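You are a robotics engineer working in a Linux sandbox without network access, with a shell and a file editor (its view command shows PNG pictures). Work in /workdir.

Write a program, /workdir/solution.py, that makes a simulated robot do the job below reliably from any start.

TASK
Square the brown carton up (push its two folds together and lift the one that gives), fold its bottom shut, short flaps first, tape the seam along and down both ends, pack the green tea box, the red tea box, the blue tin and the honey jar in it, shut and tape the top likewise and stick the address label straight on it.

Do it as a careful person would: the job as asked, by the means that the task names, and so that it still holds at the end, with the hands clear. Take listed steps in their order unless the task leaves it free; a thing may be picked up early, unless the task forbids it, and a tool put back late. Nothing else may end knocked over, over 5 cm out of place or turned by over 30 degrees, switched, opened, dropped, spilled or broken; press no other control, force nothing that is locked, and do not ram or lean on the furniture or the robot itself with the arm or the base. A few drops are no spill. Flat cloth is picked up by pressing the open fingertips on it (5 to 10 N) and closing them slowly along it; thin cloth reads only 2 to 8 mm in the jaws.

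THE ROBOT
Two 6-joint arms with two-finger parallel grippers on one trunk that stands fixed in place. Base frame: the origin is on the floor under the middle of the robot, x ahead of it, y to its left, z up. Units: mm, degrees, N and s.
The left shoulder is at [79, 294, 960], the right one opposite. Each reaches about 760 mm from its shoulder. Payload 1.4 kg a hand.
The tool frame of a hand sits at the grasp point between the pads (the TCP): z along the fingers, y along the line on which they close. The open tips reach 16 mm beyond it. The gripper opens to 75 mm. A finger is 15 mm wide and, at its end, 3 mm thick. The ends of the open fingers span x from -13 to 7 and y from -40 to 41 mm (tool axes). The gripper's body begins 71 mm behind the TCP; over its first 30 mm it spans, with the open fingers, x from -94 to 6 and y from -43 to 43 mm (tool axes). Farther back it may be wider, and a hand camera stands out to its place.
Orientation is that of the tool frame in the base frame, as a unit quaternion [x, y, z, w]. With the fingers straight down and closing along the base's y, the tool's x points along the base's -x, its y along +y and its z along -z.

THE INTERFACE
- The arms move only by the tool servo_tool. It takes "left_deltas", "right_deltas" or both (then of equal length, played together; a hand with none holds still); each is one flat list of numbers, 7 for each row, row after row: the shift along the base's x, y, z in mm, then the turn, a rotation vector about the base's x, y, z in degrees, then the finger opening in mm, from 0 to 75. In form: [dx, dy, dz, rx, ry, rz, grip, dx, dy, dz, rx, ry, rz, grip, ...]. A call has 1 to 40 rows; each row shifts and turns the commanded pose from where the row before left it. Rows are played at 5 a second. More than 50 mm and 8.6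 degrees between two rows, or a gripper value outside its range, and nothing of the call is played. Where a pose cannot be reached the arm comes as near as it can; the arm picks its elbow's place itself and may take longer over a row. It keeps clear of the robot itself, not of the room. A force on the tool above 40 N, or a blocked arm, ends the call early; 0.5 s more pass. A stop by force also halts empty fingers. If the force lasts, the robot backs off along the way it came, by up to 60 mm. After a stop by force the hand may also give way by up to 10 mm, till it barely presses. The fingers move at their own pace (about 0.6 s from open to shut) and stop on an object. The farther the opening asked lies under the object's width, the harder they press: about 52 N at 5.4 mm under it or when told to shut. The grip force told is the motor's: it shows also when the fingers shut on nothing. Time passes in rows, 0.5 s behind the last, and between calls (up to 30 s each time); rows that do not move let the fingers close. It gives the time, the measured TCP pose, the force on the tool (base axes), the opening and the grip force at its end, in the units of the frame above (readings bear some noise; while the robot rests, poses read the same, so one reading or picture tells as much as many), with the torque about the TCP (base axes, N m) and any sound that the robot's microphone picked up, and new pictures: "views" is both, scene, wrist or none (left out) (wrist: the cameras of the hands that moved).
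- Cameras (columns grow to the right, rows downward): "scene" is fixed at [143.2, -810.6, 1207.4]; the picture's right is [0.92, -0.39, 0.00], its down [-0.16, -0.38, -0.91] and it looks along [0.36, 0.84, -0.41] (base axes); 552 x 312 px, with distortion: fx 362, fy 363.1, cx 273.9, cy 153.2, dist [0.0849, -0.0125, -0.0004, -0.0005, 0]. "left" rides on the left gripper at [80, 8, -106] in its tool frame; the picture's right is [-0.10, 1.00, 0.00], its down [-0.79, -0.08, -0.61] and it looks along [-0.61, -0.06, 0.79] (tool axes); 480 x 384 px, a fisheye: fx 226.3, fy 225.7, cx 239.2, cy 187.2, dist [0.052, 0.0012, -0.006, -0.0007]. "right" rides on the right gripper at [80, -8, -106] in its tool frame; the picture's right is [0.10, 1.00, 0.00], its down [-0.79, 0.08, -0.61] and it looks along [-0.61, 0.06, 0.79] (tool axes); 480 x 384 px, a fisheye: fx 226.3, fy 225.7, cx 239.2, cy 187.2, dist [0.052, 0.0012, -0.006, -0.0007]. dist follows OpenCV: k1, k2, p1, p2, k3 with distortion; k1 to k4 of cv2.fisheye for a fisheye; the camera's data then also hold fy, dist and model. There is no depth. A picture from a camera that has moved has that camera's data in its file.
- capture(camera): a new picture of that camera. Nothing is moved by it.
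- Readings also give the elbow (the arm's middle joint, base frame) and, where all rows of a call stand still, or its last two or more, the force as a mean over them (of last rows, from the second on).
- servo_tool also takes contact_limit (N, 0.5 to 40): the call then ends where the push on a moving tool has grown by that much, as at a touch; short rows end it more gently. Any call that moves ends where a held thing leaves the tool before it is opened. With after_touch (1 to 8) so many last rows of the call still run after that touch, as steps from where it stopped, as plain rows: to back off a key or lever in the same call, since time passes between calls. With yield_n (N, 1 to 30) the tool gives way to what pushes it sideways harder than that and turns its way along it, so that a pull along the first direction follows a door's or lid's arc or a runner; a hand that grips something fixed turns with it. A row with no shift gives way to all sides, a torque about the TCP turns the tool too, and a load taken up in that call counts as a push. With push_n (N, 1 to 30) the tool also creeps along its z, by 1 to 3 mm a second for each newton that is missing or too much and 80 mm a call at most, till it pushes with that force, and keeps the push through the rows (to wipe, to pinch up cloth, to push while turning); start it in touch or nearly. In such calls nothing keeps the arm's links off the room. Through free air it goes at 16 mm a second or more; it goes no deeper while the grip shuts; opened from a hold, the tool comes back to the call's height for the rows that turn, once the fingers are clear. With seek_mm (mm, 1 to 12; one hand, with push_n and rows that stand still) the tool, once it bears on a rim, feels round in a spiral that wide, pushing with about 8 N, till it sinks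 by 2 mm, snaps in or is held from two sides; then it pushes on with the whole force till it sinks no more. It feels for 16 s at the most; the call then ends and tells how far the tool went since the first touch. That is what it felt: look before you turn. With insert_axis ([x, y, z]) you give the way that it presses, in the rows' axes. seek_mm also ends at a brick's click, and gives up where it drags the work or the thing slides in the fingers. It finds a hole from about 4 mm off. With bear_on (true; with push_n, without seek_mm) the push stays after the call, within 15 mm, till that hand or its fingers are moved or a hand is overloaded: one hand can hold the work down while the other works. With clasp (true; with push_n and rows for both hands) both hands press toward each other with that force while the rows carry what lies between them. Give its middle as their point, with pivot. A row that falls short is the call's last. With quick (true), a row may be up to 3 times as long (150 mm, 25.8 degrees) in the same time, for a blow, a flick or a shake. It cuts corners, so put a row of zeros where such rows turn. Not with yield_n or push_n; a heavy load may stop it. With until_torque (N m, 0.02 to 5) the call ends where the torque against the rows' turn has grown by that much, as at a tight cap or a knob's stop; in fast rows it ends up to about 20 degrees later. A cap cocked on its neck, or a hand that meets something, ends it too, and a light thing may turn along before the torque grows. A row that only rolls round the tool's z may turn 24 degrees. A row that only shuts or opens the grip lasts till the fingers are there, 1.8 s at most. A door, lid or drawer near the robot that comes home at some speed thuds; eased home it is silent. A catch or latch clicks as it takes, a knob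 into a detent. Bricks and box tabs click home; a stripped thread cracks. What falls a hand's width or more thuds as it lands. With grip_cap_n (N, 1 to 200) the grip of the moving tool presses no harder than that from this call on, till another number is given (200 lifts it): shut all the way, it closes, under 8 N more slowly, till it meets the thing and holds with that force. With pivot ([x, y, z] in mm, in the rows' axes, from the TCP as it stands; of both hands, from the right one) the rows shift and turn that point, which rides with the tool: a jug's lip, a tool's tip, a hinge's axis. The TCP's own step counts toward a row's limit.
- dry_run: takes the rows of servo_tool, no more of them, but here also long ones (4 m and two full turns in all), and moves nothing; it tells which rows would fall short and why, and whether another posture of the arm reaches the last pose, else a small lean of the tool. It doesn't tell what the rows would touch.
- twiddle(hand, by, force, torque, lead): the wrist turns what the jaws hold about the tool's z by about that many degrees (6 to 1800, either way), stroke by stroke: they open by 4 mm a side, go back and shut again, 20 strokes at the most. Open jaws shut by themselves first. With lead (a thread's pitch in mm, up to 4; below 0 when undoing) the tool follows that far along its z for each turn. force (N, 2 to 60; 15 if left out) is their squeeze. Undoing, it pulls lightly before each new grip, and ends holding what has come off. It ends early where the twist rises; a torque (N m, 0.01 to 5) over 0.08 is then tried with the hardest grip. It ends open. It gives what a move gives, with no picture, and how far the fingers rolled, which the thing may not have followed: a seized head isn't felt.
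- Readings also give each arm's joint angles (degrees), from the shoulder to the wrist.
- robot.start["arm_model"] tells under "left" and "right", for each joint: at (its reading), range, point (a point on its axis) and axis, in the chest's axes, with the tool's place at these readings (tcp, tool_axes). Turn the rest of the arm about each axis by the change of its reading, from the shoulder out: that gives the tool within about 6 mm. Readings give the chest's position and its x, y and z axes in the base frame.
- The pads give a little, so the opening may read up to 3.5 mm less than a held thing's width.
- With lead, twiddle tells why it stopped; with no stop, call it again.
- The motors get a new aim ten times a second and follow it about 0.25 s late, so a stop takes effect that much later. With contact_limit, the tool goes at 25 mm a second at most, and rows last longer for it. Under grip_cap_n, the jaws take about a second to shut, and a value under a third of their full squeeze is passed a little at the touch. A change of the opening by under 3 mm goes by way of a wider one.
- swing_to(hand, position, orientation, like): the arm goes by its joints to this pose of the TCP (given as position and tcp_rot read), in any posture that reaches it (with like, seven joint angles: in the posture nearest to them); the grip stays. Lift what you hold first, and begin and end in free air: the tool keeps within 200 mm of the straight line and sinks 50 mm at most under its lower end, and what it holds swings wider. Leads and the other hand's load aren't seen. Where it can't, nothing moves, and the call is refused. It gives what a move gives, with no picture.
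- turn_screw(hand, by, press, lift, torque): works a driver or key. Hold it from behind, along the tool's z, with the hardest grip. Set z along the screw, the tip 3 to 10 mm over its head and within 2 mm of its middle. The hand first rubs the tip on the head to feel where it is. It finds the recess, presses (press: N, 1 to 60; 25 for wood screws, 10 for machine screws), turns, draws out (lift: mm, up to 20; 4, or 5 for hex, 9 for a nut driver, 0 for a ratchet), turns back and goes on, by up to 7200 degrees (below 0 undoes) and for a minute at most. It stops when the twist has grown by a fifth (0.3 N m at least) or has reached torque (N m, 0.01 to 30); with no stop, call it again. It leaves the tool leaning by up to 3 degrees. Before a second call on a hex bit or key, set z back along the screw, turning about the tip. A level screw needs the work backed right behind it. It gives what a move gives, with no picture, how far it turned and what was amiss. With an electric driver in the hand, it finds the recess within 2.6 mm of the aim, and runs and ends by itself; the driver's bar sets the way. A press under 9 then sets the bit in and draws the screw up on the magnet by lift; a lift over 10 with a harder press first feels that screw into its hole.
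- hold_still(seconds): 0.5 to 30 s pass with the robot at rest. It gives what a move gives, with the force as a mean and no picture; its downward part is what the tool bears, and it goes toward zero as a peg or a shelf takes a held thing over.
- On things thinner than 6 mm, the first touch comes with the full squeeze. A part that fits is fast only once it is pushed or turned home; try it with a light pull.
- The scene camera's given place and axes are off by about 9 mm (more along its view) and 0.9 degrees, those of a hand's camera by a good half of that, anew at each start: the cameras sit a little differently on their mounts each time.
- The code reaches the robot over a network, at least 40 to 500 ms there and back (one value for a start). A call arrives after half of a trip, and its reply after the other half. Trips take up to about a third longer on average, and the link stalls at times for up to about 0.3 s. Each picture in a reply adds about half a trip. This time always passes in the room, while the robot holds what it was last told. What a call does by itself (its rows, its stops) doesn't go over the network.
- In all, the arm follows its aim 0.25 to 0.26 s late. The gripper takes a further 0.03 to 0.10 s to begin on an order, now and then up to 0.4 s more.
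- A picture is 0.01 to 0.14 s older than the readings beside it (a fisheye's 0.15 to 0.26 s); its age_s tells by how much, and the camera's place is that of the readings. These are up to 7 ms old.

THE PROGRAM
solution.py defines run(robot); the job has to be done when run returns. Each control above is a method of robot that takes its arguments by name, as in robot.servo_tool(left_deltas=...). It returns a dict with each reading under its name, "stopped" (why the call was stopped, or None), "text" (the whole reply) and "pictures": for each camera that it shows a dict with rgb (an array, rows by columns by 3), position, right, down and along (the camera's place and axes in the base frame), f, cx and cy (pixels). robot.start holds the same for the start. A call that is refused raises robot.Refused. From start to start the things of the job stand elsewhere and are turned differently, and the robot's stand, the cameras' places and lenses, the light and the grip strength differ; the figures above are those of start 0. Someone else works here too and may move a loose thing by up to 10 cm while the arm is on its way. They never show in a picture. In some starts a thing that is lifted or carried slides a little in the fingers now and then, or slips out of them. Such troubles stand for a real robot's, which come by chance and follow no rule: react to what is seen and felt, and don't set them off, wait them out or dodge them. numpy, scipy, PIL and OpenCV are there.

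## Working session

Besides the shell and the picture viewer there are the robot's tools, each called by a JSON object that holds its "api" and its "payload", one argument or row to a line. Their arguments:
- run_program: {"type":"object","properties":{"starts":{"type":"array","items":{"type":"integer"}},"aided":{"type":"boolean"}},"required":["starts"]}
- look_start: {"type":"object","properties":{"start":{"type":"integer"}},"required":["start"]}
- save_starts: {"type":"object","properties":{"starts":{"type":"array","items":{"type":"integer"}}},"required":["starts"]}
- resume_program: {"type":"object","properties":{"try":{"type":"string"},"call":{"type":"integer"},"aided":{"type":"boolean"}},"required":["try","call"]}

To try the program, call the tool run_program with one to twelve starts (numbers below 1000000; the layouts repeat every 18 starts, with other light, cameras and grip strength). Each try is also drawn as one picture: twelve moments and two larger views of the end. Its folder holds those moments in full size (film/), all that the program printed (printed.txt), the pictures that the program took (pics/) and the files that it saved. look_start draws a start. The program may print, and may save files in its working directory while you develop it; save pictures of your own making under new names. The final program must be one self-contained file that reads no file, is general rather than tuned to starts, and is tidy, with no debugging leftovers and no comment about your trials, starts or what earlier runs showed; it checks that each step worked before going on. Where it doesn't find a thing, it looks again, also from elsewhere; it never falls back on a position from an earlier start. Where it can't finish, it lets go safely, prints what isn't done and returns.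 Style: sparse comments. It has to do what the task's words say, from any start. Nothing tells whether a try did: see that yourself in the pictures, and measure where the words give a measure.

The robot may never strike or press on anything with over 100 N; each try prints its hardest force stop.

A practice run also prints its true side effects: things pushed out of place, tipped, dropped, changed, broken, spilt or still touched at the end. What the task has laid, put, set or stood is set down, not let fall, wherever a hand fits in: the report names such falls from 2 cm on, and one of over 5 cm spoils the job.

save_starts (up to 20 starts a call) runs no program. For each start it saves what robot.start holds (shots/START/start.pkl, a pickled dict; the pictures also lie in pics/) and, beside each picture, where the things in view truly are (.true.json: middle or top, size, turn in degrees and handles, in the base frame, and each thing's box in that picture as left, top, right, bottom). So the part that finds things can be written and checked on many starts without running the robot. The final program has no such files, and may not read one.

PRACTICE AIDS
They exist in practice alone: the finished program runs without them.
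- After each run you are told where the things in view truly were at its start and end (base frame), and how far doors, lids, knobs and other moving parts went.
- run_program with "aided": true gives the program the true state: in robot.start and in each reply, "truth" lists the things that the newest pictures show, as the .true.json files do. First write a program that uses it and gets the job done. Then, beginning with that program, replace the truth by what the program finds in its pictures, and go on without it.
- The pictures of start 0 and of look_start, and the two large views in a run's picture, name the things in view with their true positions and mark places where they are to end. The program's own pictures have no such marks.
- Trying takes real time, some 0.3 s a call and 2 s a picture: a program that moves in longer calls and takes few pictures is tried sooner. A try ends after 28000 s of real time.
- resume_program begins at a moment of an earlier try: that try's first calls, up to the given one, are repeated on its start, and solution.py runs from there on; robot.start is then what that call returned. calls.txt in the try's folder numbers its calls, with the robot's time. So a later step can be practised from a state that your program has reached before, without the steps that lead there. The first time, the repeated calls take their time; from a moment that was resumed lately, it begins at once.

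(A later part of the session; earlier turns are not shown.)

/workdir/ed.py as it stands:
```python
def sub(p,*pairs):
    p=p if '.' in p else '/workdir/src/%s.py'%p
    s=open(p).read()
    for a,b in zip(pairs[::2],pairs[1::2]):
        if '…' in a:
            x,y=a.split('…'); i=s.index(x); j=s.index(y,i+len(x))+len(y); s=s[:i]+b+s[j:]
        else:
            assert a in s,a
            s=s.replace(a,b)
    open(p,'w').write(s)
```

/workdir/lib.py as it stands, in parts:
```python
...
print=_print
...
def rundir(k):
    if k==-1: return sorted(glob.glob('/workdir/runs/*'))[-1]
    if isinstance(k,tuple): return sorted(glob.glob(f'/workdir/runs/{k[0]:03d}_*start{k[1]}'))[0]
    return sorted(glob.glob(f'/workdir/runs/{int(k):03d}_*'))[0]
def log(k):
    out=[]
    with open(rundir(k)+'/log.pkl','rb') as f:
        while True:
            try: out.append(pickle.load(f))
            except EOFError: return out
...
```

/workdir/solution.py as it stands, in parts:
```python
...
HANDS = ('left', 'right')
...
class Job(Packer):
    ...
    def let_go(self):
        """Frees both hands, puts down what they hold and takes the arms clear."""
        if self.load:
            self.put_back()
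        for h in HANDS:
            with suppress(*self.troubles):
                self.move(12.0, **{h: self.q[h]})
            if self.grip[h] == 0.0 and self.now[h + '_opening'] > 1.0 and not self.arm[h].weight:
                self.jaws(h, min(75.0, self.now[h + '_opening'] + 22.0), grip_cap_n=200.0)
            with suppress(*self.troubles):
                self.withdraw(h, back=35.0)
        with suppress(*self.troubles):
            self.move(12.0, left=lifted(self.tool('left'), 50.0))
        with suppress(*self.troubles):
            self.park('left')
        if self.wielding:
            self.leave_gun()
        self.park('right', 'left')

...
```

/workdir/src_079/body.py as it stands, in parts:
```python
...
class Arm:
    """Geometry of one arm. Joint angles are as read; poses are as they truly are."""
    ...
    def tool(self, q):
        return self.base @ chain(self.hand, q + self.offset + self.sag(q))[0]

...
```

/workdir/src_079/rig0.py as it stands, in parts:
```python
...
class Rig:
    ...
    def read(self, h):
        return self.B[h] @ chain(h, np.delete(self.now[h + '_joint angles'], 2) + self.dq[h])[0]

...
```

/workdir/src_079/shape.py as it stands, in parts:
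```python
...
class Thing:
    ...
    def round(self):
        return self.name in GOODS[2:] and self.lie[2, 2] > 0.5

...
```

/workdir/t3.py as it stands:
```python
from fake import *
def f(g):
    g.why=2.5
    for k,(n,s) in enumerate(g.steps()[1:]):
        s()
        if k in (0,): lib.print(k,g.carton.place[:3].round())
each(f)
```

```bash
cd /workdir && cat > t.py <<'E'
from lib import *
for k,h in (((69,32),'left'),((71,38),'left'),((69,57),'left'),((72,99),'left'),((75,127),'left'),((73,119),'right'),((73,98),'right')):
    L=log(k); print(k); out=open(rundir(k)+'/out.txt').read().split('\n')
    for a,r in zip(L,L[1:]):
        b=r['sent'][h]-r['aim'][h]; b0=a['sent'][h]-a['aim'][h]
        if np.allclose(r['aim'][h],a['aim'][h]) and np.abs(b-b0)[:3].max()>1.0:
            A=Arm(h); e=lambda r:(A.tool(np.delete(r[h+'_joint angles'],2))-A.tool(r['aim'][h]))[:3,3].round()
            near=[l[:70] for l in out if l.strip().startswith('#') and 0<=int(l.split()[0][1:])-r['n']<=6]
            print(' ',r['n'],b0,b,'err',e(a),e(r),'tool',r['tool'][h][:3,3].round(),'open',r[h+'_opening'],near[:2])
E
python3 t.py | cut -c1-330; sed -n 335,400p src/carton.py
```

```text
(69, 32)
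  59 [ 0.2  0.7  0.9 -2.   0.4  0.1] [-0.3 -0.6 -0.2  0.1 -0.3 -0.2] err [-1. -1. -4.] [ 2. -1. -1.] tool [ 337. -167.  773.] open 0.0 []
  112 [-0.3  0.5  0.3 -1.  -0.5  0.2] [ 0.2 -0.7  0.4  0.1  0.2  0.3] err [ 3. -2. -2.] [-1. -0. -2.] tool [ 427.  -65. 1022.] open 32.6 []
  184 [ 0.1  0.5  0.2 -0.6  0.2  0.3] [ 0.3 -0.5  0.3  0.   0.2  0.4] err [ 2. -0. -1.] [-0. -0.  0.] tool [260. -98. 998.] open 36.0 ['#188 t520 twist 2.4 [-1.9 1 -3.2] dC[-3 0 -1][-0 0 -0] fb78 lb93 lw88 ']
  211 [ 0.1 -0.3  0.7 -1.3 -0.1  0.4] [ 0.2 -1.5  2.1 -1.6  0.2 -0.4] err [ 3. -2. -3.] [ 1. -0.  0.] tool [ 452. -125.  981.] open 0.0 []
  250 [ 0.2 -1.5  2.1 -1.6  0.2 -0.3] [ 0.2 -0.5  0.7 -0.7 -0.4  0.4] err [ 0.  1. -1.] [-0.  0.  0.] tool [ 394. -150.  986.] open 64.9 []
  277 [ 0.2  0.   0.6 -0.8 -0.4  0.6] [-0.  -0.7  1.6 -1.5 -0.1 -0. ] err [ 0. -1.  1.] [ 0. -1. -1.] tool [422. -87. 935.] open 0.0 ['#279 t715 20 63 [-0.2 0.4 -0.2] [6 -2 -1] r dC[-2 -3 1][0 0 0] bb90 fb', '#280 t718 -10 63 [0.1 0.2 -0.2] [-1 -0 -1] r']
  335 [-0.1  0.4  1.  -0.5 -0.2  0.3] [ 0.4 -0.8  0.4  0.   0.3  0.7] err [ 3.  1. -3.] [-0. -0. -1.] tool [ 252. -151.  905.] open 31.6 ['#340 t871 lead 2.4 dC[5 -27 4][88 20 -20] lw90']
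  372 [ 0.4 -0.1  0.3 -0.4  0.3  0.7] [-0.2 -1.6  2.3 -1.3 -0.3 -0.6] err [-1. -4. -0.] [-3.  1.  1.] tool [546.   9. 830.] open 68.0 []
  373 [-0.2 -1.6  2.3 -1.3 -0.3 -0.6] [-0.3 -0.1  0.5 -0.6  0.3  0.3] err [-3.  1.  1.] [ 3. -0.  4.] tool [552.   8. 834.] open 68.0 ['#379 t983 red tea box 54.1 dC[-1 1 -2][-0 -0 0] lw90']
  382 [ 0.1 -1.6  1.1 -1.8 -0.2 -0.2] [ 0.1  0.  -0.  -0.3 -0.5 -0.4] err [ 2. -1.  4.] [-1. -1. -1.] tool [352.  66. 834.] open 52.7 ['#387 t996 set [-0.7 1.5 -6.8] dC[-1 0 -2][-0 0 0] lw90']
  454 [-0.3 -0.   0.2 -0.5 -0.4 -0.5] [ 0.1 -1.1  1.7 -1.2 -0.5  0.3] err [1. 5. 0.] [ 0. -2.  0.] tool [656. 264. 829.] open 61.9 []
  458 [-0.4 -0.9  2.1 -1.4 -0.5 -0.3] [-0.2 -0.7  1.  -0.3 -0.4  0.2] err [-0.  0. -2.] [-0. -1.  1.] tool [651. 267. 804.] open 61.9 ['#461 t1154 honey jar 45.2 dC[-2 0 -4][-0 -0 0] rw90', '#463 SLID honey jar [-6 3 13] [-4 9 12]']
  464 [-0.2 -1.6  1.5 -1.5 -0.8  0.1] [ 0.  -0.4  0.5 -1.3 -0.7 -0.5] err [-0.  2.  1.] [-0.  1. -0.] tool [357.  86. 833.] open 45.2 ['#468 t1167 set [-0.8 1 0.8] dC[-2 0 -4][-0 0 0] lw90']
  466 [ 0.  -0.4  1.1 -1.7 -0.6 -0.3] [ 0.1  0.3  0.  -1.7 -0.1  0.3] err [-2.  1.  2.] [ 1. -0. -1.] tool [359.  84. 793.] open 45.2 ['#468 t1167 set [-0.8 1 0.8] dC[-2 0 -4][-0 0 0] lw90']
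  498 [ 0.1  0.6  0.7 -1.   0.  -0.3] [ 0.1 -1.5  2.1 -1.3  0.   0. ] err [ 3. -2. -5.] [0. 1. 0.] tool [406. -73. 951.] open 31.6 ['#503 t1248 lead 2.7 dC[-5 11 -5][-0 0 -2] lw90']
  564 [ 0.   0.7  0.1 -0.9  0.1  0.1] [ 0.6 -0.7  1.3 -1.4  0.5  0.2] err [ 4. -0. -3.] [ 0. -0.  0.] tool [ 259. -100.  931.] open 35.7 ['#568 t1404 twist 2.7 [0 -1.5 -1.9] dC[0 0 -3][0 -0 0] bt69 lt92 lw90 r']
  575 [ 0.6 -0.7  0.8 -1.4  0.5 -0.3] [-0.1  0.4  0.1 -0.9 -0.4  0.6] err [-2.  1. -0.] [-1. -1. -0.] tool [384. -13. 923.] open 35.7 ['#580 t1438 twist 2.7 [1.4 3.3 -2.1] dC[2 0 -3][-0 0 -0] bt38 ft62 lt92']
  591 [ 0.1 -0.5  0.6 -0.9  0.3  0.3] [ 0.4 -2.2  2.8 -2.7  0.3  0.5] err [4. 0. 4.] [-0. -3.  4.] tool [ 443. -137.  914.] open 0.0 []
  629 [ 0.2 -1.4  2.8 -2.5  0.3 -0.2] [ 0.1 -0.3  1.5 -1.3 -0.3 -0.3] err [ 1. -0.  8.] [-1.  1. -1.] tool [ 387. -155.  913.] open 64.6 []
  657 [-0.1 -0.3  2.  -1.7 -0.3 -0.3] [-0.2 -0.   0.8 -0.7 -0.2  0.4] err [-1. -0. -1.] [-1.  1. -3.] tool [418. -93. 861.] open 0.0 ['#660 t1594 20 63 [-0.2 0.2 -0.3] [4 -1 -1] r dC[-1 -1 1][0 0 0] bt90 f', '#661 t1597 -10 63 [0 0.1 -0.3] [-0 -1 -1] r']
(71, 38)
  70 [ 0.1 -0.   0.9 -0.4  0.2 -0.4] [-0.2  0.3 -0.2 -0.2 -0.2  0.4] err [-1.  2. -1.] [-0. -1.  2.] tool [ 266. -178.  776.] open 0.0 []
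  106 [ 0.1  0.2  0.5 -0.5  0.3 -0.1] [-0.1 -0.9 -0.2  0.6  0.4 -0.3] err [-2. -0. -2.] [ 2. -0.  0.] tool [ 268. -127.  909.] open 32.3 ['#112 t330 lead 2.6 dC[-65 50 11][-85 36 35] lw81']
  122 [-0.1 -0.2  1.1 -0.8 -0.2 -0.2] [-0.1 -0.2 -0.1  0.2  0.4  0.2] err [-0. -1. -3.] [1. 1. 2.] tool [ 423.  -59. 1026.] open 32.0 []
  291 [ 0.1 -1.   0.7 -0.7  0.2 -0.1] [ 0.4  0.3  0.8 -0.9  0.5  0.1] err [1. 1. 4.] [1. 1. 2.] tool [395. -49. 984.] open 31.7 ['#297 t770 lead 2.6 dC[33 -30 0][0 0 16] bb50 fb53 lb94 lw90 rb87']
  309 [ 0.1 -0.5 -0.1 -0.4  0.5  0.2] [-0.  -0.8  1.2 -0.8 -0.1 -0.1] err [ 0. -1.  2.] [-2. -1.  0.] tool [ 390. -151.  984.] open 61.1 []
  347 [ 0.2 -0.1  1.2 -0.8  0.3  0.4] [-0.1  0.5 -0.5  0.8 -0.  -0.4] err [-1. -0. -1.] [-0.  1.  0.] tool [421. -89. 941.] open 0.0 ['#350 t879 20 63 [-0.3 0 -0.2] [5 -3 -2] r dC[0 0 1][0 0 -0] bb90 fb90 ', '#351 t882 -10 63 [-0.1 -0.2 -0.2] [-0 -1 -2] r']
  389 [ 0.   0.7 -0.8  0.7 -0.3 -0.4] [ 0.4 -0.9  0.3  0.4  0.8  0.5] err [ 1. -3. -4.] [-1.  1. -1.] tool [317. -59. 858.] open 69.6 []
  501 [ 0.5  0.2  0.  -0.4  0.9 -0.4] [ 0.5 -1.1  0.9  0.2  0.   0.4] err [ 3. -1. -1.] [ 1.  0. -2.] tool [491. -60. 827.] open 62.0 []
  507 [ 0.1 -0.1  0.1  0.5  0.1 -0.3] [ 0.  -1.5  2.4 -1.   0.2  0.6] err [ 1. -2.  2.] [-2.  2. -5.] tool [510. -59. 799.] open 62.0 ['#509 t1269 honey jar 45.2 dC[-2 0 -4][-0 -0 0] lw90']
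  512 [ 0.3 -1.1  1.7 -1.5 -0.   0.6] [ 0.5 -0.8  0.1  0.1  0.5  0.8] err [-3.  5. -4.] [-0.  1. -1.] tool [315.  79. 829.] open 45.2 ['#517 t1284 set [2.7 -3.6 2.1] dC[-2 0 -4][-0 0 0] lw90']
  568 [ 0.5 -0.4 -0.2  0.7  0.6  0.7] [ 0.7 -0.6  1.  -0.1  0.3 -0.1] err [ 4. -2.  1.] [-3.  1. -2.] tool [316. -68. 807.] open 0.0 []
  612 [ 0.4 -1.5  0.1  0.3  1.  -0.2] [ 0.2 -0.2  0.5 -0.3  0.2  0.1] err [ 0. -0.  4.] [ 0. -0. -1.] tool [379. -20. 920.] open 35.6 ['#617 t1526 twist 2.6 [0.4 0.3 -2.3] dC[3 -0 -2][-0 0 -0] bt38 ft62 lt9']
  628 [ 0.4 -1.2  0.8 -0.2  0.5  0.5] [ 0.  -2.3  2.6 -1.  -0.3 -0.3] err [ 2. -2. -2.] [1. 0. 2.] tool [ 445. -140.  909.] open 0.0 []
  657 [ 0.4 -1.7  2.8 -1.4  0.1  0.2] [ 0.7 -0.6  0.3  0.5  0.8 -0.5] err [-4.  6.  4.] [-1.  0.  3.] tool [ 354. -119.  915.] open 32.7 ['#662 MOVED green tea box [-2 8 0]', '#662 MOVED red tea box [-2 8 0]']
  771 [ 0.6 -0.1  1.1 -0.5  0.6 -0. ] [ 0.8 -1.4  0.4  0.4  0.7  0.7] err [-1.  2. -4.] [ 1. -2.  2.] tool [398.  64. 823.] open 24.1 ['#774 t1866 nip 0.30 0.00']
(69, 57)
  42 [ 0.1  0.4  0.2 -0.2 -0.2  0.2] [-0.4  0.6 -0.8  0.5 -0.2 -0.3] err [-2.  0. -0.] [ 1.  2. -1.] tool [289. -61. 754.] open 0.0 []
  94 [ 0.1  1.2  0.3 -2.1  0.1  0. ] [ 0.  -0.3 -0.5  0.2  0.3 -0.2] err [ 0. -2. -4.] [-0.  0. -1.] tool [ 325. -111.  771.] open 0.0 []
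  130 [-0.1  0.4  0.4 -0.5  0.1 -0.1] [-0.  -0.7  0.8 -0.6  0.3 -0.4] err [ 1. -1. -2.] [ 1.  2. -1.] tool [305. -45. 906.] open 31.5 ['#136 t380 lead 2.5 dC[50 49 62][-87 22 21] lw82']
  186 [-0.  -0.1  0.   0.2  0.3  0.1] [ 0.2 -1.1  0.5  0.5  0.4 -0.1] err [ 2.  0. -1.] [ 0. -0.  1.] tool [332. -58. 879.] open 0.0 []
  230 [-0.2  0.  -0.1 -0.   0.4 -0.5] [-0.4 -1.1  0.1  0.3 -0.6 -0.2] err [ 1. -0. -2.] [-0. -0.  3.] tool [389.  -6. 990.] open 35.5 ['#235 t668 twist 2.5 [0.9 2.3 -1.8] dC[0 1 -1][0 0 -0] bb78 fb38 lb92 l']
  231 [-0.4 -1.1  0.1  0.3 -0.6 -0.2] [ 0.  -0.   0.3  0.2  0.2  0.2] err [-0. -0.  3.] [ 0. -0.  0.] tool [389.  -6. 988.] open 35.5 ['#235 t668 twist 2.5 [0.9 2.3 -1.8] dC[0 1 -1][0 0 -0] bb78 fb38 lb92 l']
  258 [-0.2 -0.7  0.5  0.  -0.1  0.2] [-0.1  0.5 -0.7  0.6 -0.  -0.5] err [-1.  1.  1.] [-0.  1.  0.] tool [ 396. -145.  992.] open 72.0 []
  286 [-0.2  0.5 -0.2  0.2 -0.1 -0.4] [-0.3 -0.7  0.3  0.6 -0.4 -0.7] err [ 2. -1. -1.] [-0.  1. -2.] tool [425. -80. 934.] open 0.0 ['#289 t784 20 63 [-0.2 0.9 -0.4] [5 -1 0] r dC[1 0 -1][0 0 0] bb90 fb90', '#290 t787 -10 63 [0.1 0.7 -0.4] [2 -0 -0] r']
  327 [-0.2  0.1 -0.5  0.8 -0.3 -0.5] [-0.3 -1.3  0.7  0.9 -0.1  0.3] err [ 1. -3. -1.] [ 0. -0. -0.] tool [332. -55. 855.] open 69.5 []
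  345 [ 0.3 -0.6  1.1  0.4  0.2 -0.2] [ 0.4 -0.8  0.1  1.6  0.6  0.8] err [ 1.  1. -2.] [ 0.  1. -1.] tool [ 246. -128.  904.] open 32.0 ['#350 t948 lead 2.5 dC[1 -25 -9][87 23 -24] lw90']
  391 [ 0.2 -0.6  0.1  1.6  0.6  0.3] [-0.4  0.7 -1.1  0.6 -0.5 -0.4] err [-5. -3.  6.] [-1. -2. -1.] tool [579. 277. 828.] open 68.0 ['#396 t1073 red tea box 50.5 dC[-0 0 -2][-0 -0 0] rw90']
  399 [-0.3 -0.4 -1.   0.3 -0.5 -0.5] [ 0.  -1.1  0.3  0.6  0.3  0.2] err [ 6. -3.  1.] [ 1. -1.  1.] tool [373.  62. 835.] open 50.5 ['#405 t1088 set [0.6 -0.8 1.6] dC[-0 0 -2][-0 0 0] lw90']
  533 [ 0.1 -0.1  0.1  0.7 -0.1  0.1] [-0.3 -1.3  0.8  1.  -0.2 -0.7] err [-1. -1. -2.] [-1.  1. -2.] tool [320. -69. 806.] open 0.0 []
  629 [ 0.8  0.  -0.  -0.8  0.5  0.2] [ 0.3 -0.6  1.5 -1.5  0.4  0.9] err [ 1. -5.  1.] [-0.  1. -2.] tool [381. -17. 918.] open 35.5 ['#634 t1620 twist 2.5 [1.2 1.1 -4.5] dC[-0 -1 -1][0 0 -0] bt34 ft61 lt9']
  646 [ 0.7 -0.9  1.1 -0.6  0.9  0.8] [ 0.2 -2.4  2.8 -2.6  0.3  0.9] err [ 0. -2. -1.] [ 2. -3.  8.] tool [ 445. -141.  916.] open 0.0 []
  684 [ 0.3 -1.7  2.8 -2.7  0.7  0.5] [ 0.3 -0.6  1.7 -1.2  0.3  0.1] err [ 2. -3.  8.] [1. 0. 0.] tool [ 388. -163.  913.] open 63.0 []
  760 [ 0.1 -0.6  1.6 -1.1  0.   0.3] [0.4 0.2 0.2 0.5 0.7 1. ] err [-3.  2.  6.] [ 0. -0. -0.] tool [539.  86. 816.] open 24.0 ['#763 t1897 nip 0.20 0.00 dC[-1 -1 1][0 0 0] bt90 ft90 lt93 lw90 rt90']
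(72, 99)
  42 [ 0.1  0.3  0.2 -0.2  0.2  0.2] [-0.3 -0.7  0.7 -0.4  0.2  0.2] err [-1. -1. -2.] [ 0. -0. -0.] tool [ 350. -164.  763.] open 0.0 []
  110 [ 0.   0.2  0.3 -0.9 -0.1  0.4] [-0.2 -0.8  1.4 -1.  -0.2 -0.1] err [-0. -2.  1.] [ 0. -1. -4.] tool [ 412. -181. 1018.] open 31.8 []
  145 [-0.3  0.2  0.2 -0.1 -0.4 -0.3] [ 0.1 -0.8  0.1  0.2  0.3  0.4] err [ 0.  0. -2.] [-0. -0.  1.] tool [ 315. -123.  879.] open 0.0 []
  245 [ 0.1 -0.5  1.2 -0.6  0.2  0. ] [-0.3  0.6 -0.2 -0.4 -0.3  0. ] err [-4.  4.  1.] [ 1. -1.  1.] tool [ 316. -120.  857.] open 69.6 []
  272 [-0.  -0.1  0.3 -0.8  0.1 -0.4] [-0.1 -1.1  1.3 -1.1  0.1  0.2] err [ 1. -2. -3.] [2. 0. 2.] tool [ 350. -190.  986.] open 59.5 []
  330 [ 0.1 -0.3  0.9 -0.6 -0.1  0.1] [ 0.1  0.5 -0.3  0.   0.4  0.2] err [-4.  3.  2.] [-0. -1.  0.] tool [255. -72. 859.] open 70.0 []
  454 [ 0.3  0.1  0.8 -1.5  0.7 -0.4] [ 0.1 -1.5  2.3 -1.   0.1  0.7] err [ 3. -3. -2.] [-0. -0. -3.] tool [ 400. -165.  948.] open 31.8 ['#460 t1232 lead 2.4 dC[-4 16 -0][1 0 -7] lw89']
  469 [-0.1 -1.8  2.4 -1.5 -0.  -0.3] [-0.4 -0.2  0.5 -0.1 -0.5  0.4] err [-3.  1. -1.] [-1. -1. -0.] tool [340. 161. 829.] open 67.9 ['#475 t1273 green tea box 50.4 dC[-0 1 -4][0 -0 -0] lw89']
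  482 [ 0.  -0.4  0.8 -0.9  0.3  0.4] [ 0.1 -1.5  1.1 -0.9 -0.1 -0.3] err [ 0.  1. -2.] [-1. -1.  1.] tool [352.  74. 796.] open 50.4 ['#484 t1286 set [0.4 0.9 0.1] dC[-0 1 -4][0 0 -0] lw89']
  589 [ 0.1 -0.4  1.3 -0.6 -0.1 -0.3] [ 0.2 -1.8  2.3 -1.3  0.3  0.5] err [ 2. -0. -1.] [-0.  0. -2.] tool [ 412. -163.  948.] open 32.2 ['#595 t1559 lead 2.4 dC[-4 8 -0][0 1 -3] ft-3 lw89']
  689 [-0.1 -0.1  0.8 -1.2  0.5  0.6] [-0.1 -1.5  2.6 -1.9 -0.  -0.1] err [ 1. -3.  2.] [ 1. -0. -4.] tool [ 365. -184.  928.] open 32.2 ['#694 MOVED green tea box [-8 1 -1]', '#694 MOVED red tea box [-6 -6 -1]']
  704 [-0.  -1.8  2.4 -1.4  0.1  0.7] [ 0.  -2.8  2.8 -2.7  0.4 -0.1] err [ 0. -1.  1.] [ 3. -5. 12.] tool [ 348. -203.  937.] open 74.9 []
  705 [ 0.  -2.8  2.8 -2.7  0.4 -0.1] [ 0.1 -1.2  2.8 -1.1  0.6  0.6] err [ 3. -5. 12.] [-1. -1.  2.] tool [ 344. -199.  927.] open 74.9 []
  747 [-0.1 -1.2  2.2 -1.1  0.2  0.5] [ 0.3 -0.   0.8 -0.8  0.1 -0.1] err [-1.  5.  3.] [-2. -0. -0.] tool [ 301. -143.  810.] open 70.0 []
  777 [-0.1 -0.6  1.2 -1.2  0.1  0.5] [ 0.2 -2.9  2.8 -2.7  0.7  0.1] err [ 3. -3. -4.] [ 2. -6. 11.] tool [ 360. -224.  923.] open 58.1 []
  817 [-0.1 -2.1  2.8 -2.7  0.1 -0. ] [-0.2 -0.8  1.9 -1.2 -0.   0.8] err [ 2. -3. 13.] [-0.  0.  0.] tool [ 404. -179.  863.] open 0.0 ['#819 t2110 20 63 [-0.3 0.7 -0.5] [5 -0 1] r', '#820 t2114 -10 63 [-0.1 0.6 -0.5] [2 -1 1] r']
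  862 [-0.2 -0.8  1.9 -1.2  0.1  0.3] [-0.4  0.   0.8  0.2 -0.4 -0.7] err [-2.  1.  6.] [-1. -1. -0.] tool [336.   8. 820.] open 23.4 ['#866 t2224 nip 0.30 0.00']
  869 [-0.3 -0.2  0.7  0.5 -0.4 -0.7] [ 0.1 -2.1  2.8 -0.4  0.4 -1.2] err [ 6.  1. -2.] [-0. -1. -0.] tool [ 359. -216.  898.] open 0.3 []
(75, 127)
  44 [-0.1 -0.5 -0.4  0.4 -0.2 -0.3] [ 0.  -0.7  0.8 -0.6 -0.1  0.4] err [ 1. -2.  2.] [-2. -0. -1.] tool [ 307. -177.  772.] open 0.0 []
  50 [ 0.1  0.   0.8 -0.6  0.1 -0.1] [ 0.1  0.4 -0.3  0.5  0.4 -0. ] err [-0. -0.  1.] [-0.  2. -2.] tool [ 310. -175.  764.] open 0.0 ['#53 t179 pin 9.5 7.1 1.3 dC[0 0 -2][0 -1 -0] lw2']
  98 [-0.2  0.2 -0.1 -0.5 -0.   0.4] [-0.3 -0.8  1.  -0.5 -0.5 -0. ] err [ 1. -1.  1.] [-0. -0. -1.] tool [ 428.  -67. 1022.] open 31.8 []
  261 [ 0.1 -0.7  0.9 -0.3  0.4 -0.5] [ 0.3 -1.8  2.6 -1.5 -0.2  0.4] err [ 3.  1. -2.] [0. 1. 2.] tool [ 395. -150.  955.] open 33.3 []
  262 [ 0.3 -1.8  2.6 -1.5 -0.2  0.4] [ 0.5 -0.4  1.  -0.4  0.5  0. ] err [0. 1. 2.] [ 0. -1.  3.] tool [ 395. -152.  957.] open 33.3 []
  301 [ 0.3 -1.1  1.5 -0.8  0.2  0.3] [-0.1 -2.8  2.8 -2.7 -0.2  0.8] err [-2. -2. -4.] [ 5. -3. 20.] tool [432. -90. 958.] open 0.0 ['#304 t751 20 63 [-0.1 1 -0.7] [6 -1 2] r', '#305 t754 -10 63 [0.2 0.9 -0.7] [2 -2 1] r']
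  302 [-0.1 -2.8  2.8 -2.7 -0.2  0.8] [-0.  -0.2  2.8 -0.7 -0.1 -0.4] err [ 5. -3. 20.] [ 0.  0. -3.] tool [427. -87. 934.] open 0.0 ['#304 t751 20 63 [-0.1 1 -0.7] [6 -1 2] r', '#305 t754 -10 63 [0.2 0.9 -0.7] [2 -2 1] r']
  350 [ 0.2 -0.2  2.2 -0.7  0.2  0.1] [ 0.3  0.5  0.4 -1.1  0.4  0.1] err [-7.  7. -4.] [-1.  1. -1.] tool [369.  36. 856.] open 69.9 []
(73, 119)
  48 [ 0.3  0.5 -0.7 -0.1  0.3  0.6] [ 0.1 -0.7  0.7 -0.3  0.1 -0.2] err [ 3. -1. -0.] [-1.  0. -2.] tool [ 489. -526.  762.] open 0.0 []
  74 [ 0.3 -1.   0.7 -0.4 -0.2  0.6] [-0.1  0.2 -0.5  0.5 -0.3 -0.3] err [1. 1. 1.] [ 1. -0.  3.] tool [ 395. -526.  781.] open 74.8 ['#76 t222 arc 0 [10.1 1.8 -3.1] [0.6 -7.4 -9.4] dC[-2 -0 -1][-0 -2 -0] ', '#77 t224 arc 15 [6 1.9 2.2] [0.8 -7.7 -9.5] dC[-3 -0 -1][-0 -2 -0] fb-']
  119 [-0.4  0.7 -0.6 -0.2  0.  -0.2] [ 0.  -0.4  0.2 -0.4  0.2  0.2] err [ 1. -1. -1.] [1. 0. 1.] tool [ 509. -322. 1021.] open 31.7 ['#124 t372 lead 2.5 dC[-22 -2 -0][-0 0 0] lw91 rb2']
  141 [ 0.2 -0.7  0.6 -0.2 -0.2  0.3] [ 0.2  0.4 -0.4  0.5  0.1  0.4] err [ 0. -0.  2.] [-1. -1.  0.] tool [ 520. -314.  990.] open 0.0 []
  217 [-0.  -0.3  1.  -0.6 -0.3  0.3] [-0.4  0.7 -0.9  0.6 -0.3 -0.4] err [2. 4. 3.] [ 1.  0. -0.] tool [ 530. -706.  805.] open 61.6 ['#220 MOVED tape gun [-126 67 0]']
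  250 [-0.1 -1.2 -1.9 -3.4 -1.1 -0.4] [-0.  -2.  -0.7 -3.9 -1.  -0.3] err [ 3. -2.  1.] [-1. -0. -0.] tool [ 550. -349. 1065.] open 21.9 ['#251 t690 122 7 [0 0 0] [-1 1 -3] r', '#252 t691 122 22 [-0 0.4 -0.6] [-1 0 -0] r']
  295 [-0.1 -0.7 -1.1 -0.9 -4.3  0.3] [-0.1  0.9 -0.2  0.1 -0.7  0.1] err [-0.  1. -0.] [-1.  1. -1.] tool [ 506. -662.  768.] open 21.9 []
  419 [ 0.   0.8 -1.3  1.1 -0.3  0.1] [-0.1 -0.4  0.1  0.3  0.1  0.9] err [ 0.  2. -1.] [-1. -1. -1.] tool [403.  15. 830.] open 75.0 ['#421 t1104 fallen 0.72 [421 19 740 130] 0.0']
  471 [-0.2  0.1 -0.6  0.6  0.   0.7] [ 0.4 -0.3  0.6 -0.1  0.2 -0.1] err [3. 0. 2.] [-1. -0. -1.] tool [412.  22. 804.] open 68.1 ['#473 t1205 red tea box 50.4 dC[-2 -0 -3][0 -0 0] lw90']
  530 [0.4 0.4 0.5 0.  0.3 0.8] [-0.  -0.7  0.9 -1.2  0.2 -0.1] err [-2. -1. -2.] [ 1. -0. -1.] tool [428. -35. 827.] open 74.5 []
  534 [-0.  -0.   0.4 -1.2  0.2 -0.1] [ 0.2 -0.   1.5 -1.2 -0.3  0.7] err [3. 1. 3.] [-1.  2. -1.] tool [448. -32. 801.] open 74.5 ['#537 t1366 blue tin 55.9 dC[-1 -0 -2][-0 -0 0] lw90']
  540 [-0.2 -1.2  1.1 -1.3 -0.  -0.1] [-0.4 -0.1  0.2 -0.6 -0.4 -0.2] err [1. 1. 3.] [-1. -0. -0.] tool [ 510. -289.  992.] open 55.9 ['#545 t1383 set [-0.7 0.6 0.6] dC[-1 -0 -2][0 0 0] rw90']
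  601 [-0.1 -0.8  1.2 -0.6  0.1  0.4] [ 0.   0.3 -0.5  0.8 -0.5  0.4] err [-1. -2. -2.] [0. 1. 2.] tool [ 521. -278.  919.] open 0.0 []
  602 [ 0.   0.3 -0.5  0.8 -0.5  0.4] [ 0.1 -0.3  0.8 -0.3  0.2  0.1] err [0. 1. 2.] [ 0.  0. -1.] tool [ 521. -278.  916.] open 0.0 []
  692 [ 0.2 -0.3  0.6 -0.5 -0.2  0.5] [-0.3 -1.5  2.6 -1.6  0.2 -0.2] err [3. 1. 3.] [ 0. -1.  1.] tool [ 507. -663.  806.] open 64.6 []
  695 [-0.3 -1.2  2.8 -2.3 -0.2  0.8] [ 0.  -0.7  1.7 -1.   0.2 -0.1] err [ 1. -3.  3.] [1. 1. 2.] tool [ 508. -662.  771.] open 64.6 ['#700 t1756 grasp 0.84 [-1.6 1.9 2.1 0.6] dC[1 1 -4][0 0 1] bt90 ft90 l']
  702 [-0.2 -2.4  1.1 -5.3 -1.1  0.3] [-0.1 -0.9 -1.4 -4.1 -1.4 -0.5] err [-6.  1. -5.] [ 1. -1.  1.] tool [ 551. -309.  994.] open 21.9 ['#704 t1762 122 7 [0 0 0] [-3 0 -2] r', '#705 t1763 122 22 [-0 0.3 -0.5] [-3 -1 0]']
  744 [-0.  -1.3 -1.1 -1.2 -4.   0.5] [-0.  -2.   0.  -1.4 -4.3  0.7] err [ 0. -1.  1.] [ 1. -0.  2.] tool [ 508. -663.  796.] open 21.9 []
  747 [-0.4 -1.6  0.8 -2.  -4.4  0.1] [-0.4 -0.1  1.6 -0.9 -0.7 -0.1] err [-1.  1. -0.] [-2.  1. -3.] tool [ 506. -662.  766.] open 21.9 []
  801 [ 0.  -0.1  1.3 -1.  -0.2  0.1] [-0.5  1.4 -1.9  1.6 -0.4 -0.5] err [2. 2. 2.] [-1.  1. -1.] tool [ 426. -696.  804.] open 61.9 ['#805 MOVED tape gun [123 -68 0]']
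(73, 98)
  114 [ 0.2  0.6 -0.5  0.3 -0.1 -0.1] [ 0.  -0.4  0.5 -0.4  0.3 -0.3] err [ 0.  2. -0.] [-0. -1. -1.] tool [ 521. -260. 1019.] open 31.9 ['#120 t354 lead 2.5 dC[-6 -12 -1][-0 0 1] lw91 rb2']
  156 [-0.1  0.4  0.7  0.2 -0.4 -0.4] [-0.3  0.5 -0.5 -0.1  0.4  0.4] err [-5. -0. -3.] [ 2. -1. -0.] tool [ 400. -105.  980.] open 0.0 []
  157 [-0.3  0.5 -0.5 -0.1  0.4  0.4] [ 0.1 -0.5  0.5 -0.3 -0.3 -0.4] err [ 2. -1. -0.] [-1. -0. -0.] tool [ 398. -104.  980.] open 0.0 []
  177 [ 0.1 -0.5  0.5 -0.3  0.1  0.1] [ 0.3  0.5 -0.6  0.2  0.4  0.6] err [-2. -1. -1.] [-2.  1. -1.] tool [ 516. -213.  979.] open 0.0 ['#183 t497 deep 3.4 r[60 23 39] dC[-3 -1 -1][0 -0 0] lb93 lw87 rb100']
  279 [ 0.1 -0.5 -2.7 -0.2 -4.4  0.3] [ 0.2 -1.4 -1.6 -0.6 -3.6  0.4] err [ 1. -1.  1.] [ 0.  1. -1.] tool [ 533. -604.  793.] open 21.8 []
  281 [ 0.1 -0.7 -1.6 -0.7 -3.6  0.3] [ 0.1  0.8 -0.8  0.6 -0.2  0.2] err [ 2. -1.  3.] [ 2. -1.  1.] tool [ 537. -606.  771.] open 21.8 []
  309 [ 0.2  0.8 -1.3  0.6 -0.2  0.2] [-0.1 -0.2  0.2 -0.4  0.1 -0.1] err [1. 1. 1.] [ 1. -1.  0.] tool [ 537. -607.  805.] open 64.7 []
  312 [-0.1  0.2  0.9 -0.7  0.1 -0.2] [ 0.2  0.8 -1.   0.6  0.2 -0.3] err [-1.  1. -1.] [-0.  1. -1.] tool [ 536. -606.  768.] open 64.7 ['#317 t796 grasp 0.88 [1.5 1.5 2.5 1 ] dC[2 4 -1][0 0 0] bb90 fb90 lb92']
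  313 [ 0.2  0.8 -1.   0.6  0.2 -0.3] [ 0.  -0.5  0.3 -0.6  0.2  0.4] err [-0.  1. -1.] [ 1. -0. -1.] tool [ 537. -607.  768.] open 64.7 ['#317 t796 grasp 0.88 [1.5 1.5 2.5 1 ] dC[2 4 -1][0 0 0] bb90 fb90 lb92']
  365 [ 0.1 -1.3 -0.6 -1.5 -3.1 -0.1] [ 0.1  0.3  0.2 -0.3  0.4 -0.2] err [ 0. -0.  1.] [-0. -1. -0.] tool [ 537. -608.  769.] open 21.8 []
  442 [ 0.1 -1.4 -0.6 -2.  -3.5  0.1] [ 0.1  0.2  0.3 -0.8 -0.1 -0. ] err [ 1. -2.  3.] [-0. -1.  0.] tool [ 538. -609.  770.] open 21.8 []
  522 [ 0.2  0.2 -0.2 -0.4 -0.1 -0.4] [-0.2  0.1  1.6 -1.5 -0.2  0.4] err [2. 3. 5.] [-1. -1. -4.] tool [377.  49. 827.] open 68.0 []
  523 [-0.2  0.1  1.6 -1.5 -0.2  0.4] [-0.2 -0.5  0.4 -0.5 -0.3 -0.5] err [-1. -1. -4.] [1. 2. 4.] tool [379.  52. 835.] open 68.0 []
  530 [-0.2  0.   0.4 -0.5 -0.3 -0. ] [-0.3 -1.   1.7 -1.3 -0.3  0.2] err [0. 2. 1.] [-1.  1. -1.] tool [374.  51. 830.] open 68.0 []
  538 [-0.4 -0.1  0.9 -0.5 -0.3  0.2] [ 0.   0.8 -0.7  0.2 -0.3  0.2] err [ 0. -2.  1.] [-0. -0. -1.] tool [375.  49. 830.] open 68.0 []
  580 [ 0.   0.8 -0.7  0.2  0.1  0.2] [-0.4  0.4  0.6 -0.8  0.4 -0.5] err [-1.  2.  3.] [-1. -1. -5.] tool [374.  49. 826.] open 68.0 []
  588 [-0.5  0.2 -0.1 -0.2 -0.   0.1] [-0.3 -0.8  1.9 -1.4 -0.5 -0.2] err [3. 1. 4.] [ 1. -2. -1.] tool [376.  48. 830.] open 68.0 []
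  589 [-0.3 -0.8  1.9 -1.4 -0.5 -0.2] [ 0.1 -0.1  0.7 -0.6  0.2 -0. ] err [ 1. -2. -1.] [-1. -1.  1.] tool [374.  49. 832.] open 68.0 []
  594 [-0.4  0.1  0.7 -1.3 -0.2 -0.1] [-0.  -0.8  1.7 -1.5  0.3  0.1] err [1. 1. 0.] [-0.  1.  0.] tool [386.  43. 805.] open 68.0 ['#596 t1407 green tea box 50.4 dC[1 -1 -3][0 -0 0] lw90', '#598 SLID green tea box [-14 10 6] [-21 4 2]']
  599 [-0.3 -1.2  1.4 -1.7  0.  -0.4] [-0.4  0.5 -0.3 -0.6 -0.4  0.2] err [-1. -1.  2.] [ 1. -1.  0.] tool [ 476. -158.  997.] open 50.4 ['#604 t1424 set [2 0.8 2.4] dC[1 -1 -3][-0 0 0] lw90']
  635 [-0.   0.8  0.2 -0.3 -0.4 -0.3] [-0.1 -0.3  0.6 -1.1  0.2 -0.4] err [-1. -0. -2.] [-1. -0. -2.] tool [399.  59. 829.] open 68.0 []
  636 [-0.1 -0.3  0.6 -1.1  0.2 -0.4] [-0.2  0.4 -0.8 -0.1  0.3  0.5] err [-1. -0. -2.] [1. 0. 2.] tool [401.  59. 834.] open 68.0 []
  641 [-0.4  0.9 -0.  -0.6 -0.1 -0.5] [-0.5 -0.2  0.5 -0.7 -0.3 -0.7] err [ 0.  1. -0.] [ 0. -0. -1.] tool [420.  55. 804.] open 68.0 ['#643 t1502 red tea box 50.4']
  660 [-0.1  0.8  0.8 -0.4 -0.4 -0.1] [-0.   1.2 -1.5  0.5 -0.3  0.3] err [-4. -4. -6.] [-0.  0. -1.] tool [576.  50. 827.] open 75.0 []
  664 [-0.3  1.2 -1.5  0.5 -0.4 -0.2] [-0.2  1.7 -2.7  1.1 -0.1 -0.3] err [-1. -1. -1.] [1. 1. 1.] tool [596.  52. 803.] open 75.0 ['#667 t1557 blue tin 56.0 dC[0 0 -3][-0 -0 0] lw90', '#669 SLID blue tin [5 3 2] [2 -4 -0]']
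  665 [-0.2  1.7 -2.7  1.1 -0.1 -0.3] [-0.2  0.6 -1.1  0.2  0.2 -0.4] err [1. 1. 1.] [-0. -1. -2.] tool [595.  50. 800.] open 75.0 ['#667 t1557 blue tin 56.0 dC[0 0 -3][-0 -0 0] lw90', '#669 SLID blue tin [5 3 2] [2 -4 -0]']
  670 [-0.3  0.2 -1.4 -0.3  0.5  0.2] [-0.3 -0.  -0.3 -0.2  0.6  0.6] err [4. 2. 6.] [1. 0. 2.] tool [ 510. -218.  996.] open 55.7 ['#676 t1576 set [6.3 1.5 3.6] dC[-0 1 -3][-0 0 0] rw90']
  689 [ 0.1  1.4 -1.2  0.3  0.7  0.3] [-0.1  0.1 -0.2 -0.3 -0.1 -0.4] err [-0. -1. -4.] [-0. -0. -2.] tool [421. 216. 826.] open 61.6 ['#695 t1625 honey jar 45.1 dC[0 1 -3][0 0 0] lw90']
  693 [-0.2  0.8 -0.7  0.1 -0.1 -0.4] [-0.3  1.4 -1.9  0.5 -0.4 -0.3] err [-2. -1. -0.] [ 0.  1. -1.] tool [442. 218. 802.] open 61.6 ['#695 t1625 honey jar 45.1 dC[0 1 -3][0 0 0] lw90', '#697 SLID honey jar [4 7 1] [6 -5 -1]']
  698 [-0.3  0.3 -1.7  0.1  0.4  0.1] [-0.7 -0.1 -0.5 -0.5  0.5  0.2] err [3. 3. 3.] [-0.  0.  0.] tool [ 486. -236.  987.] open 45.1 ['#703 t1642 set [4.8 0.4 3.1] dC[0 -3 -3][-0 0 -1] rw90']
  719 [ 0.   0.9 -0.5  0.6  0.4  0.3] [ 0.  -0.2  0.4 -0.1 -0.7 -0.6] err [-0. -2. -5.] [-1. -1.  0.] tool [ 527. -281.  917.] open 0.0 []
  737 [-0.2  0.5  0.4 -0.1 -0.5 -0.6] [-0.4  0.8 -0.9  0.4  0.6  0.2] err [-4.  2. -0.] [ 0. -2. -1.] tool [ 392. -122.  909.] open 0.0 []
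  758 [ 0.   0.1 -0.4  0.   0.5  0.3] [ 0.1  0.8 -1.4  0.7  0.6  0.3] err [-1. -0. -1.] [-0. -1. -0.] tool [ 511. -231.  909.] open 0.0 ['#764 t1782 deep 3.2 r[54 20 40] dC[-0 1 -3][-0 -0 0] lt94 rt98 rw90']
  809 [ 0.3  1.1 -1.7  0.5  0.2  0.3] [-0.1  2.1 -2.8  1.4 -0.3  0.4] err [-2.  1.  1.] [-3. -1. -1.] tool [ 535. -611.  804.] open 65.0 []
  812 [ 0.2  2.7 -2.2  1.5 -0.5  0.1] [-0.1  1.6 -2.8  2.3  0.1 -0.3] err [ -4.   6. -10.] [-4.  1. -3.] tool [ 535. -609.  766.] open 65.0 ['#817 t1917 grasp 0.87 [-1.6 1.4 4.7 1.2] dC[0 -1 -2][0 0 0] bt90 ft90 ']
  819 [ 0.3 -0.1 -3.2 -2.4 -1.3  0.2] [ 0.3 -1.3 -1.  -4.6 -0.4 -0.6] err [3. 1. 1.] [-0. -0. -0.] tool [ 561. -308.  991.] open 21.8 ['#820 t1922 122 7 [0 0 0] [-3 -2 -1] r', '#821 t1923 122 22 [0 -0.2 0 ] [-4 -1 1] r']
  864 [ 0.3 -0.8 -1.2 -2.2 -3.1  0.3] [-0.1  0.8 -3.6  0.8 -4.5  0.5] err [-2. -1. -2.] [-4.  3. -6.] tool [ 534. -608.  788.] open 21.8 []
  867 [ 0.1  0.9 -3.1  0.5 -4.5 -0.2] [ 0.1  2.4 -2.2  1.7 -1.  -0.3] err [3. 2. 3.] [4. 3. 1.] tool [ 543. -607.  771.] open 21.8 []
  897 [ 0.3  2.4 -2.8  1.7 -0.6  0.2] [-0.1  0.7 -0.8  0.6  0.5  0.5] err [1. 4. 0.] [-4. -0. -4.] tool [ 451. -228.  884.] open 30.2 []
  898 [-0.1  0.7 -0.8  0.6  0.5  0.5] [ 0.   0.4 -1.8  0.4  0.7 -0.1] err [-4. -0. -4.] [ 2. -1.  2.] tool [ 457. -229.  891.] open 30.2 []
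        self.show('ends %s' % np.array(list(force.values())))
        self.wait(seconds)
        ends = {h: np.interp(48.0, [angle(h, 0), last], [0, 1]) for h in HANDS}
        self.move(10.0, **{h: [aims(h, 1 - t * (1 - end), force[h] * max(0, 1 - 1.25 * t)) for t in np.linspace(0, 1, 6)]
                           + [aims(h, end, off=20.0)] for h, end in ends.items()})
        self.things['carton'] = carton.folded(dict.fromkeys(flaps.values(), 50.0))

    def brace(self):
        """Sets the left fingertip against the left wall; gives its aim for a force on the carton to be met."""
        T = self.carton.T @ pose([-116.5, 0, 10])
        stance = self.stance('left', [(T, 3 * T[:3, 0], self.carton.boxes())], 0, liking=lambda R: 2 - 2 * R[:, 0, 2])
        stance.approach(stance(T @ pose(-20 * X)), stance(T @ pose(-8 * X)))
        return lambda force: stance(T, 0.8 * max(0.0, -force @ T[:3, 0]) * T[:3, 0])

    def tuck(self, k, last, aside=0.0, swept=(), rival=None, brace=None):
        """Presses a short flap far in with the right hand and stays there; gives the deed of letting go."""
        carton, first = self.carton, min(self.carton.state[5 + k] - 7.0, 75.0)

        def press(angle, force, off=0.0):
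            T, way = on_flap(carton, k, angle, off, aside)
            return T, force * (2.0 * way - Z) / (2.0 - way[2])

        def go(*steps):
            self.move(8.0, right=[aims(*step) for step in steps], **({'left': [brace(press(*step)[1]) for step in steps]} if brace else {}))

        def let_go():
            go(*[(a, force * max(0, a + 40 - last) / 50, 3.0) for a in np.linspace(last, 85, 6)], (75, 0, 25.0))

        marks = [(*press(a, 3.5), [*carton.folded({k: a}).boxes(), *swept]) for a in np.linspace(first, last, 5)]
        marks[0] = (*press(first, 0.0, 15.0), marks[0][2])
        stance = self.stance('right', marks, 0, liking=lambda R: 1 + R[:, 2, 2], swing=True,
                             rivals=[self.shape('left')] * 4 + [rival or self.shape('left')])
        aims = lambda angle, *how: stance(*press(angle, *how), (angle - first) / (last - first))
        stance.approach(aims(first, 0, 15.0), aims(first, 0, 8.0))
        force = 2.5
        go((first, 0), (first + 15, 1.5))
        for angle in [*np.arange(90, last, 12), last, last]:
            go((angle, force))
            force = np.clip(force + stance.lack(*on_flap(carton, k, angle, 0.0, aside)), 0, 7)
        self.show('deep %.1f' % force, ['right'])
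        self.things['carton'] = carton.folded({k: 88.0})
        return let_go

    def twisting(self, k, rival):
        """How to pinch a long flap at its left end, the frames there and the angles through which it can be turned."""
        carton, end = self.carton, 1 if k == FRONT else -1
        frame = lambda angle: carton.T @ carton.hinge(k, angle) @ pose([102 * end, 0, 65])
        rest, plans = [b for i, b in enumerate(carton.boxes()) if i != k], []
        for last in (78, 70, 63):
            angles = np.linspace(carton.state[5 + k], last, 13)
            stance = self.stance('left', [(frame(a), -5 * Z, rest) for a in angles[::3]], 3, PINCHES[end], rivals=[rival])
            plans.append((stance.cost - last / 20, (stance, frame, angles)))
        return best(plans)

    def twist(self, k):
        """Creases a long flap, so that it stays half shut."""
        stance, frame, angles = self.twisting(k, self.shape('right'))
        carton, last, stance.grip = self.carton, angles[-1], 36.0
        stance.approach(stance(frame(angles[0]), back=45.0))
        self.move(10.0, left=stance(frame(angles[0])))
        held = self.jaws('left', 0.0) > 1.0
        if held:
            self.move(8.0, left=[stance(frame(a), -5 * Z) for a in angles])
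            self.wait(8.0)
            self.show('twist %.1f %s' % (self.now['left_opening'], stance.lag(frame(last))), [])
            held = np.linalg.norm(stance.lag(frame(last))) < 25.0
```

```bash
cd /workdir && cat > t.py <<'E'
from ed import *
sub('job','''takes the arms clear."""
        if self.load:''','''takes the arms clear."""
        self.bias = {h: np.zeros(6) for h in HANDS}
        if self.load:''')
E
python3 t.py; python3 t3.py 9 11 | cut -c1-400; ./fin; diff final_079.py solution.py; grep -nE "open\(|pickle|truth|self\.show|self\.trouble\(|print\(|import |#" solution.py | cut -c1-170
```

```text
9 cpu119 t1261 0 [ 385. -288. -104.]; put r 2.9 0:carton49=0.1
11 cpu101 t1282 0 [ 534. -287. -97.]; put r 2.6 0:carton49=0.2
2324 solution.py
1280c1280
<     bound, jammed = (), False
---
>     bound, balked, jammed = (), (), False
1486,1488c1486,1492
<         for share in (1.0, 0.5, 0.0):
<             goal = [*self.spot(before + share * (bench - before), shapes[:1 + bool(roll)], FOOT), roll]
<             ways = [self.lead(self.stages(goal, lift), left=BACK) for lift in (18.0, 40.0) if not roll]
---
>         shifts = [(share * (bench - before), 1.5 * (1 - share)) for share in (1.0, 0.5, 0.0)]
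>         for shift, detour in shifts + [(turn(Z, before[2]) @ [along, -25.0, 0.0], 2.5) for along in (40.0, -40.0)]:
>             if any(cost < detour for cost, _ in plans):
>                 break
>             goal = [*self.spot(before + shift, shapes[:1 + bool(roll)], FOOT), roll]
>             leads = [self.lead(self.stages(goal, lift), left=BACK) for lift in (18.0, 40.0) if not roll]
>             ways = [(max(cost, cost ** 2 / 3.0) + 5.0 * self.balked.count('flap'), ('flap', deed)) for cost, deed in leads]
1490,1492c1494,1498
<                 ways += self.carries(goal, 18.0)
<             plans += [(cost + 1.5 * (1 - share), deed) for cost, deed in ways]
<         best(plans)()
---
>                 ways += [(cost + 5.0 * self.balked.count('walls'), ('walls', deed)) for cost, deed in self.carries(goal, 18.0)]
>             plans += [(cost + detour, way) for cost, way in ways]
>         hold, deed = best(plans)
>         self.balked += (hold,)
>         deed()
1494a1501
>         self.balked = ()
2272a2280
>         self.bias = {h: np.zeros(6) for h in HANDS}
1:import copy
2:from contextlib import suppress
4:import cv2
5:import numpy as np
6:from scipy.ndimage import gaussian_filter1d
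7:from scipy.spatial.transform import Rotation as Rot
446:COLOURS = {  # hue, its half range, least and most saturation, least and most brightness
1003:GAUGING = {  # postures that tell the joints' errors apart while the middle of the table is in view
1010:WHERE = {  # the hand that sees it best, the middle and half range of x, y and heading, and the search's grain
1680:SEAM = np.array([  # the roller's way round the carton: x, z, its course, the gun's lean and the force on the card
2322:            print(f'Could not {name}: {trouble}.')
2324:    print(f'Not done: {", ".join(undone)}.' if undone else 'The carton is packed, taped and labelled.')
```

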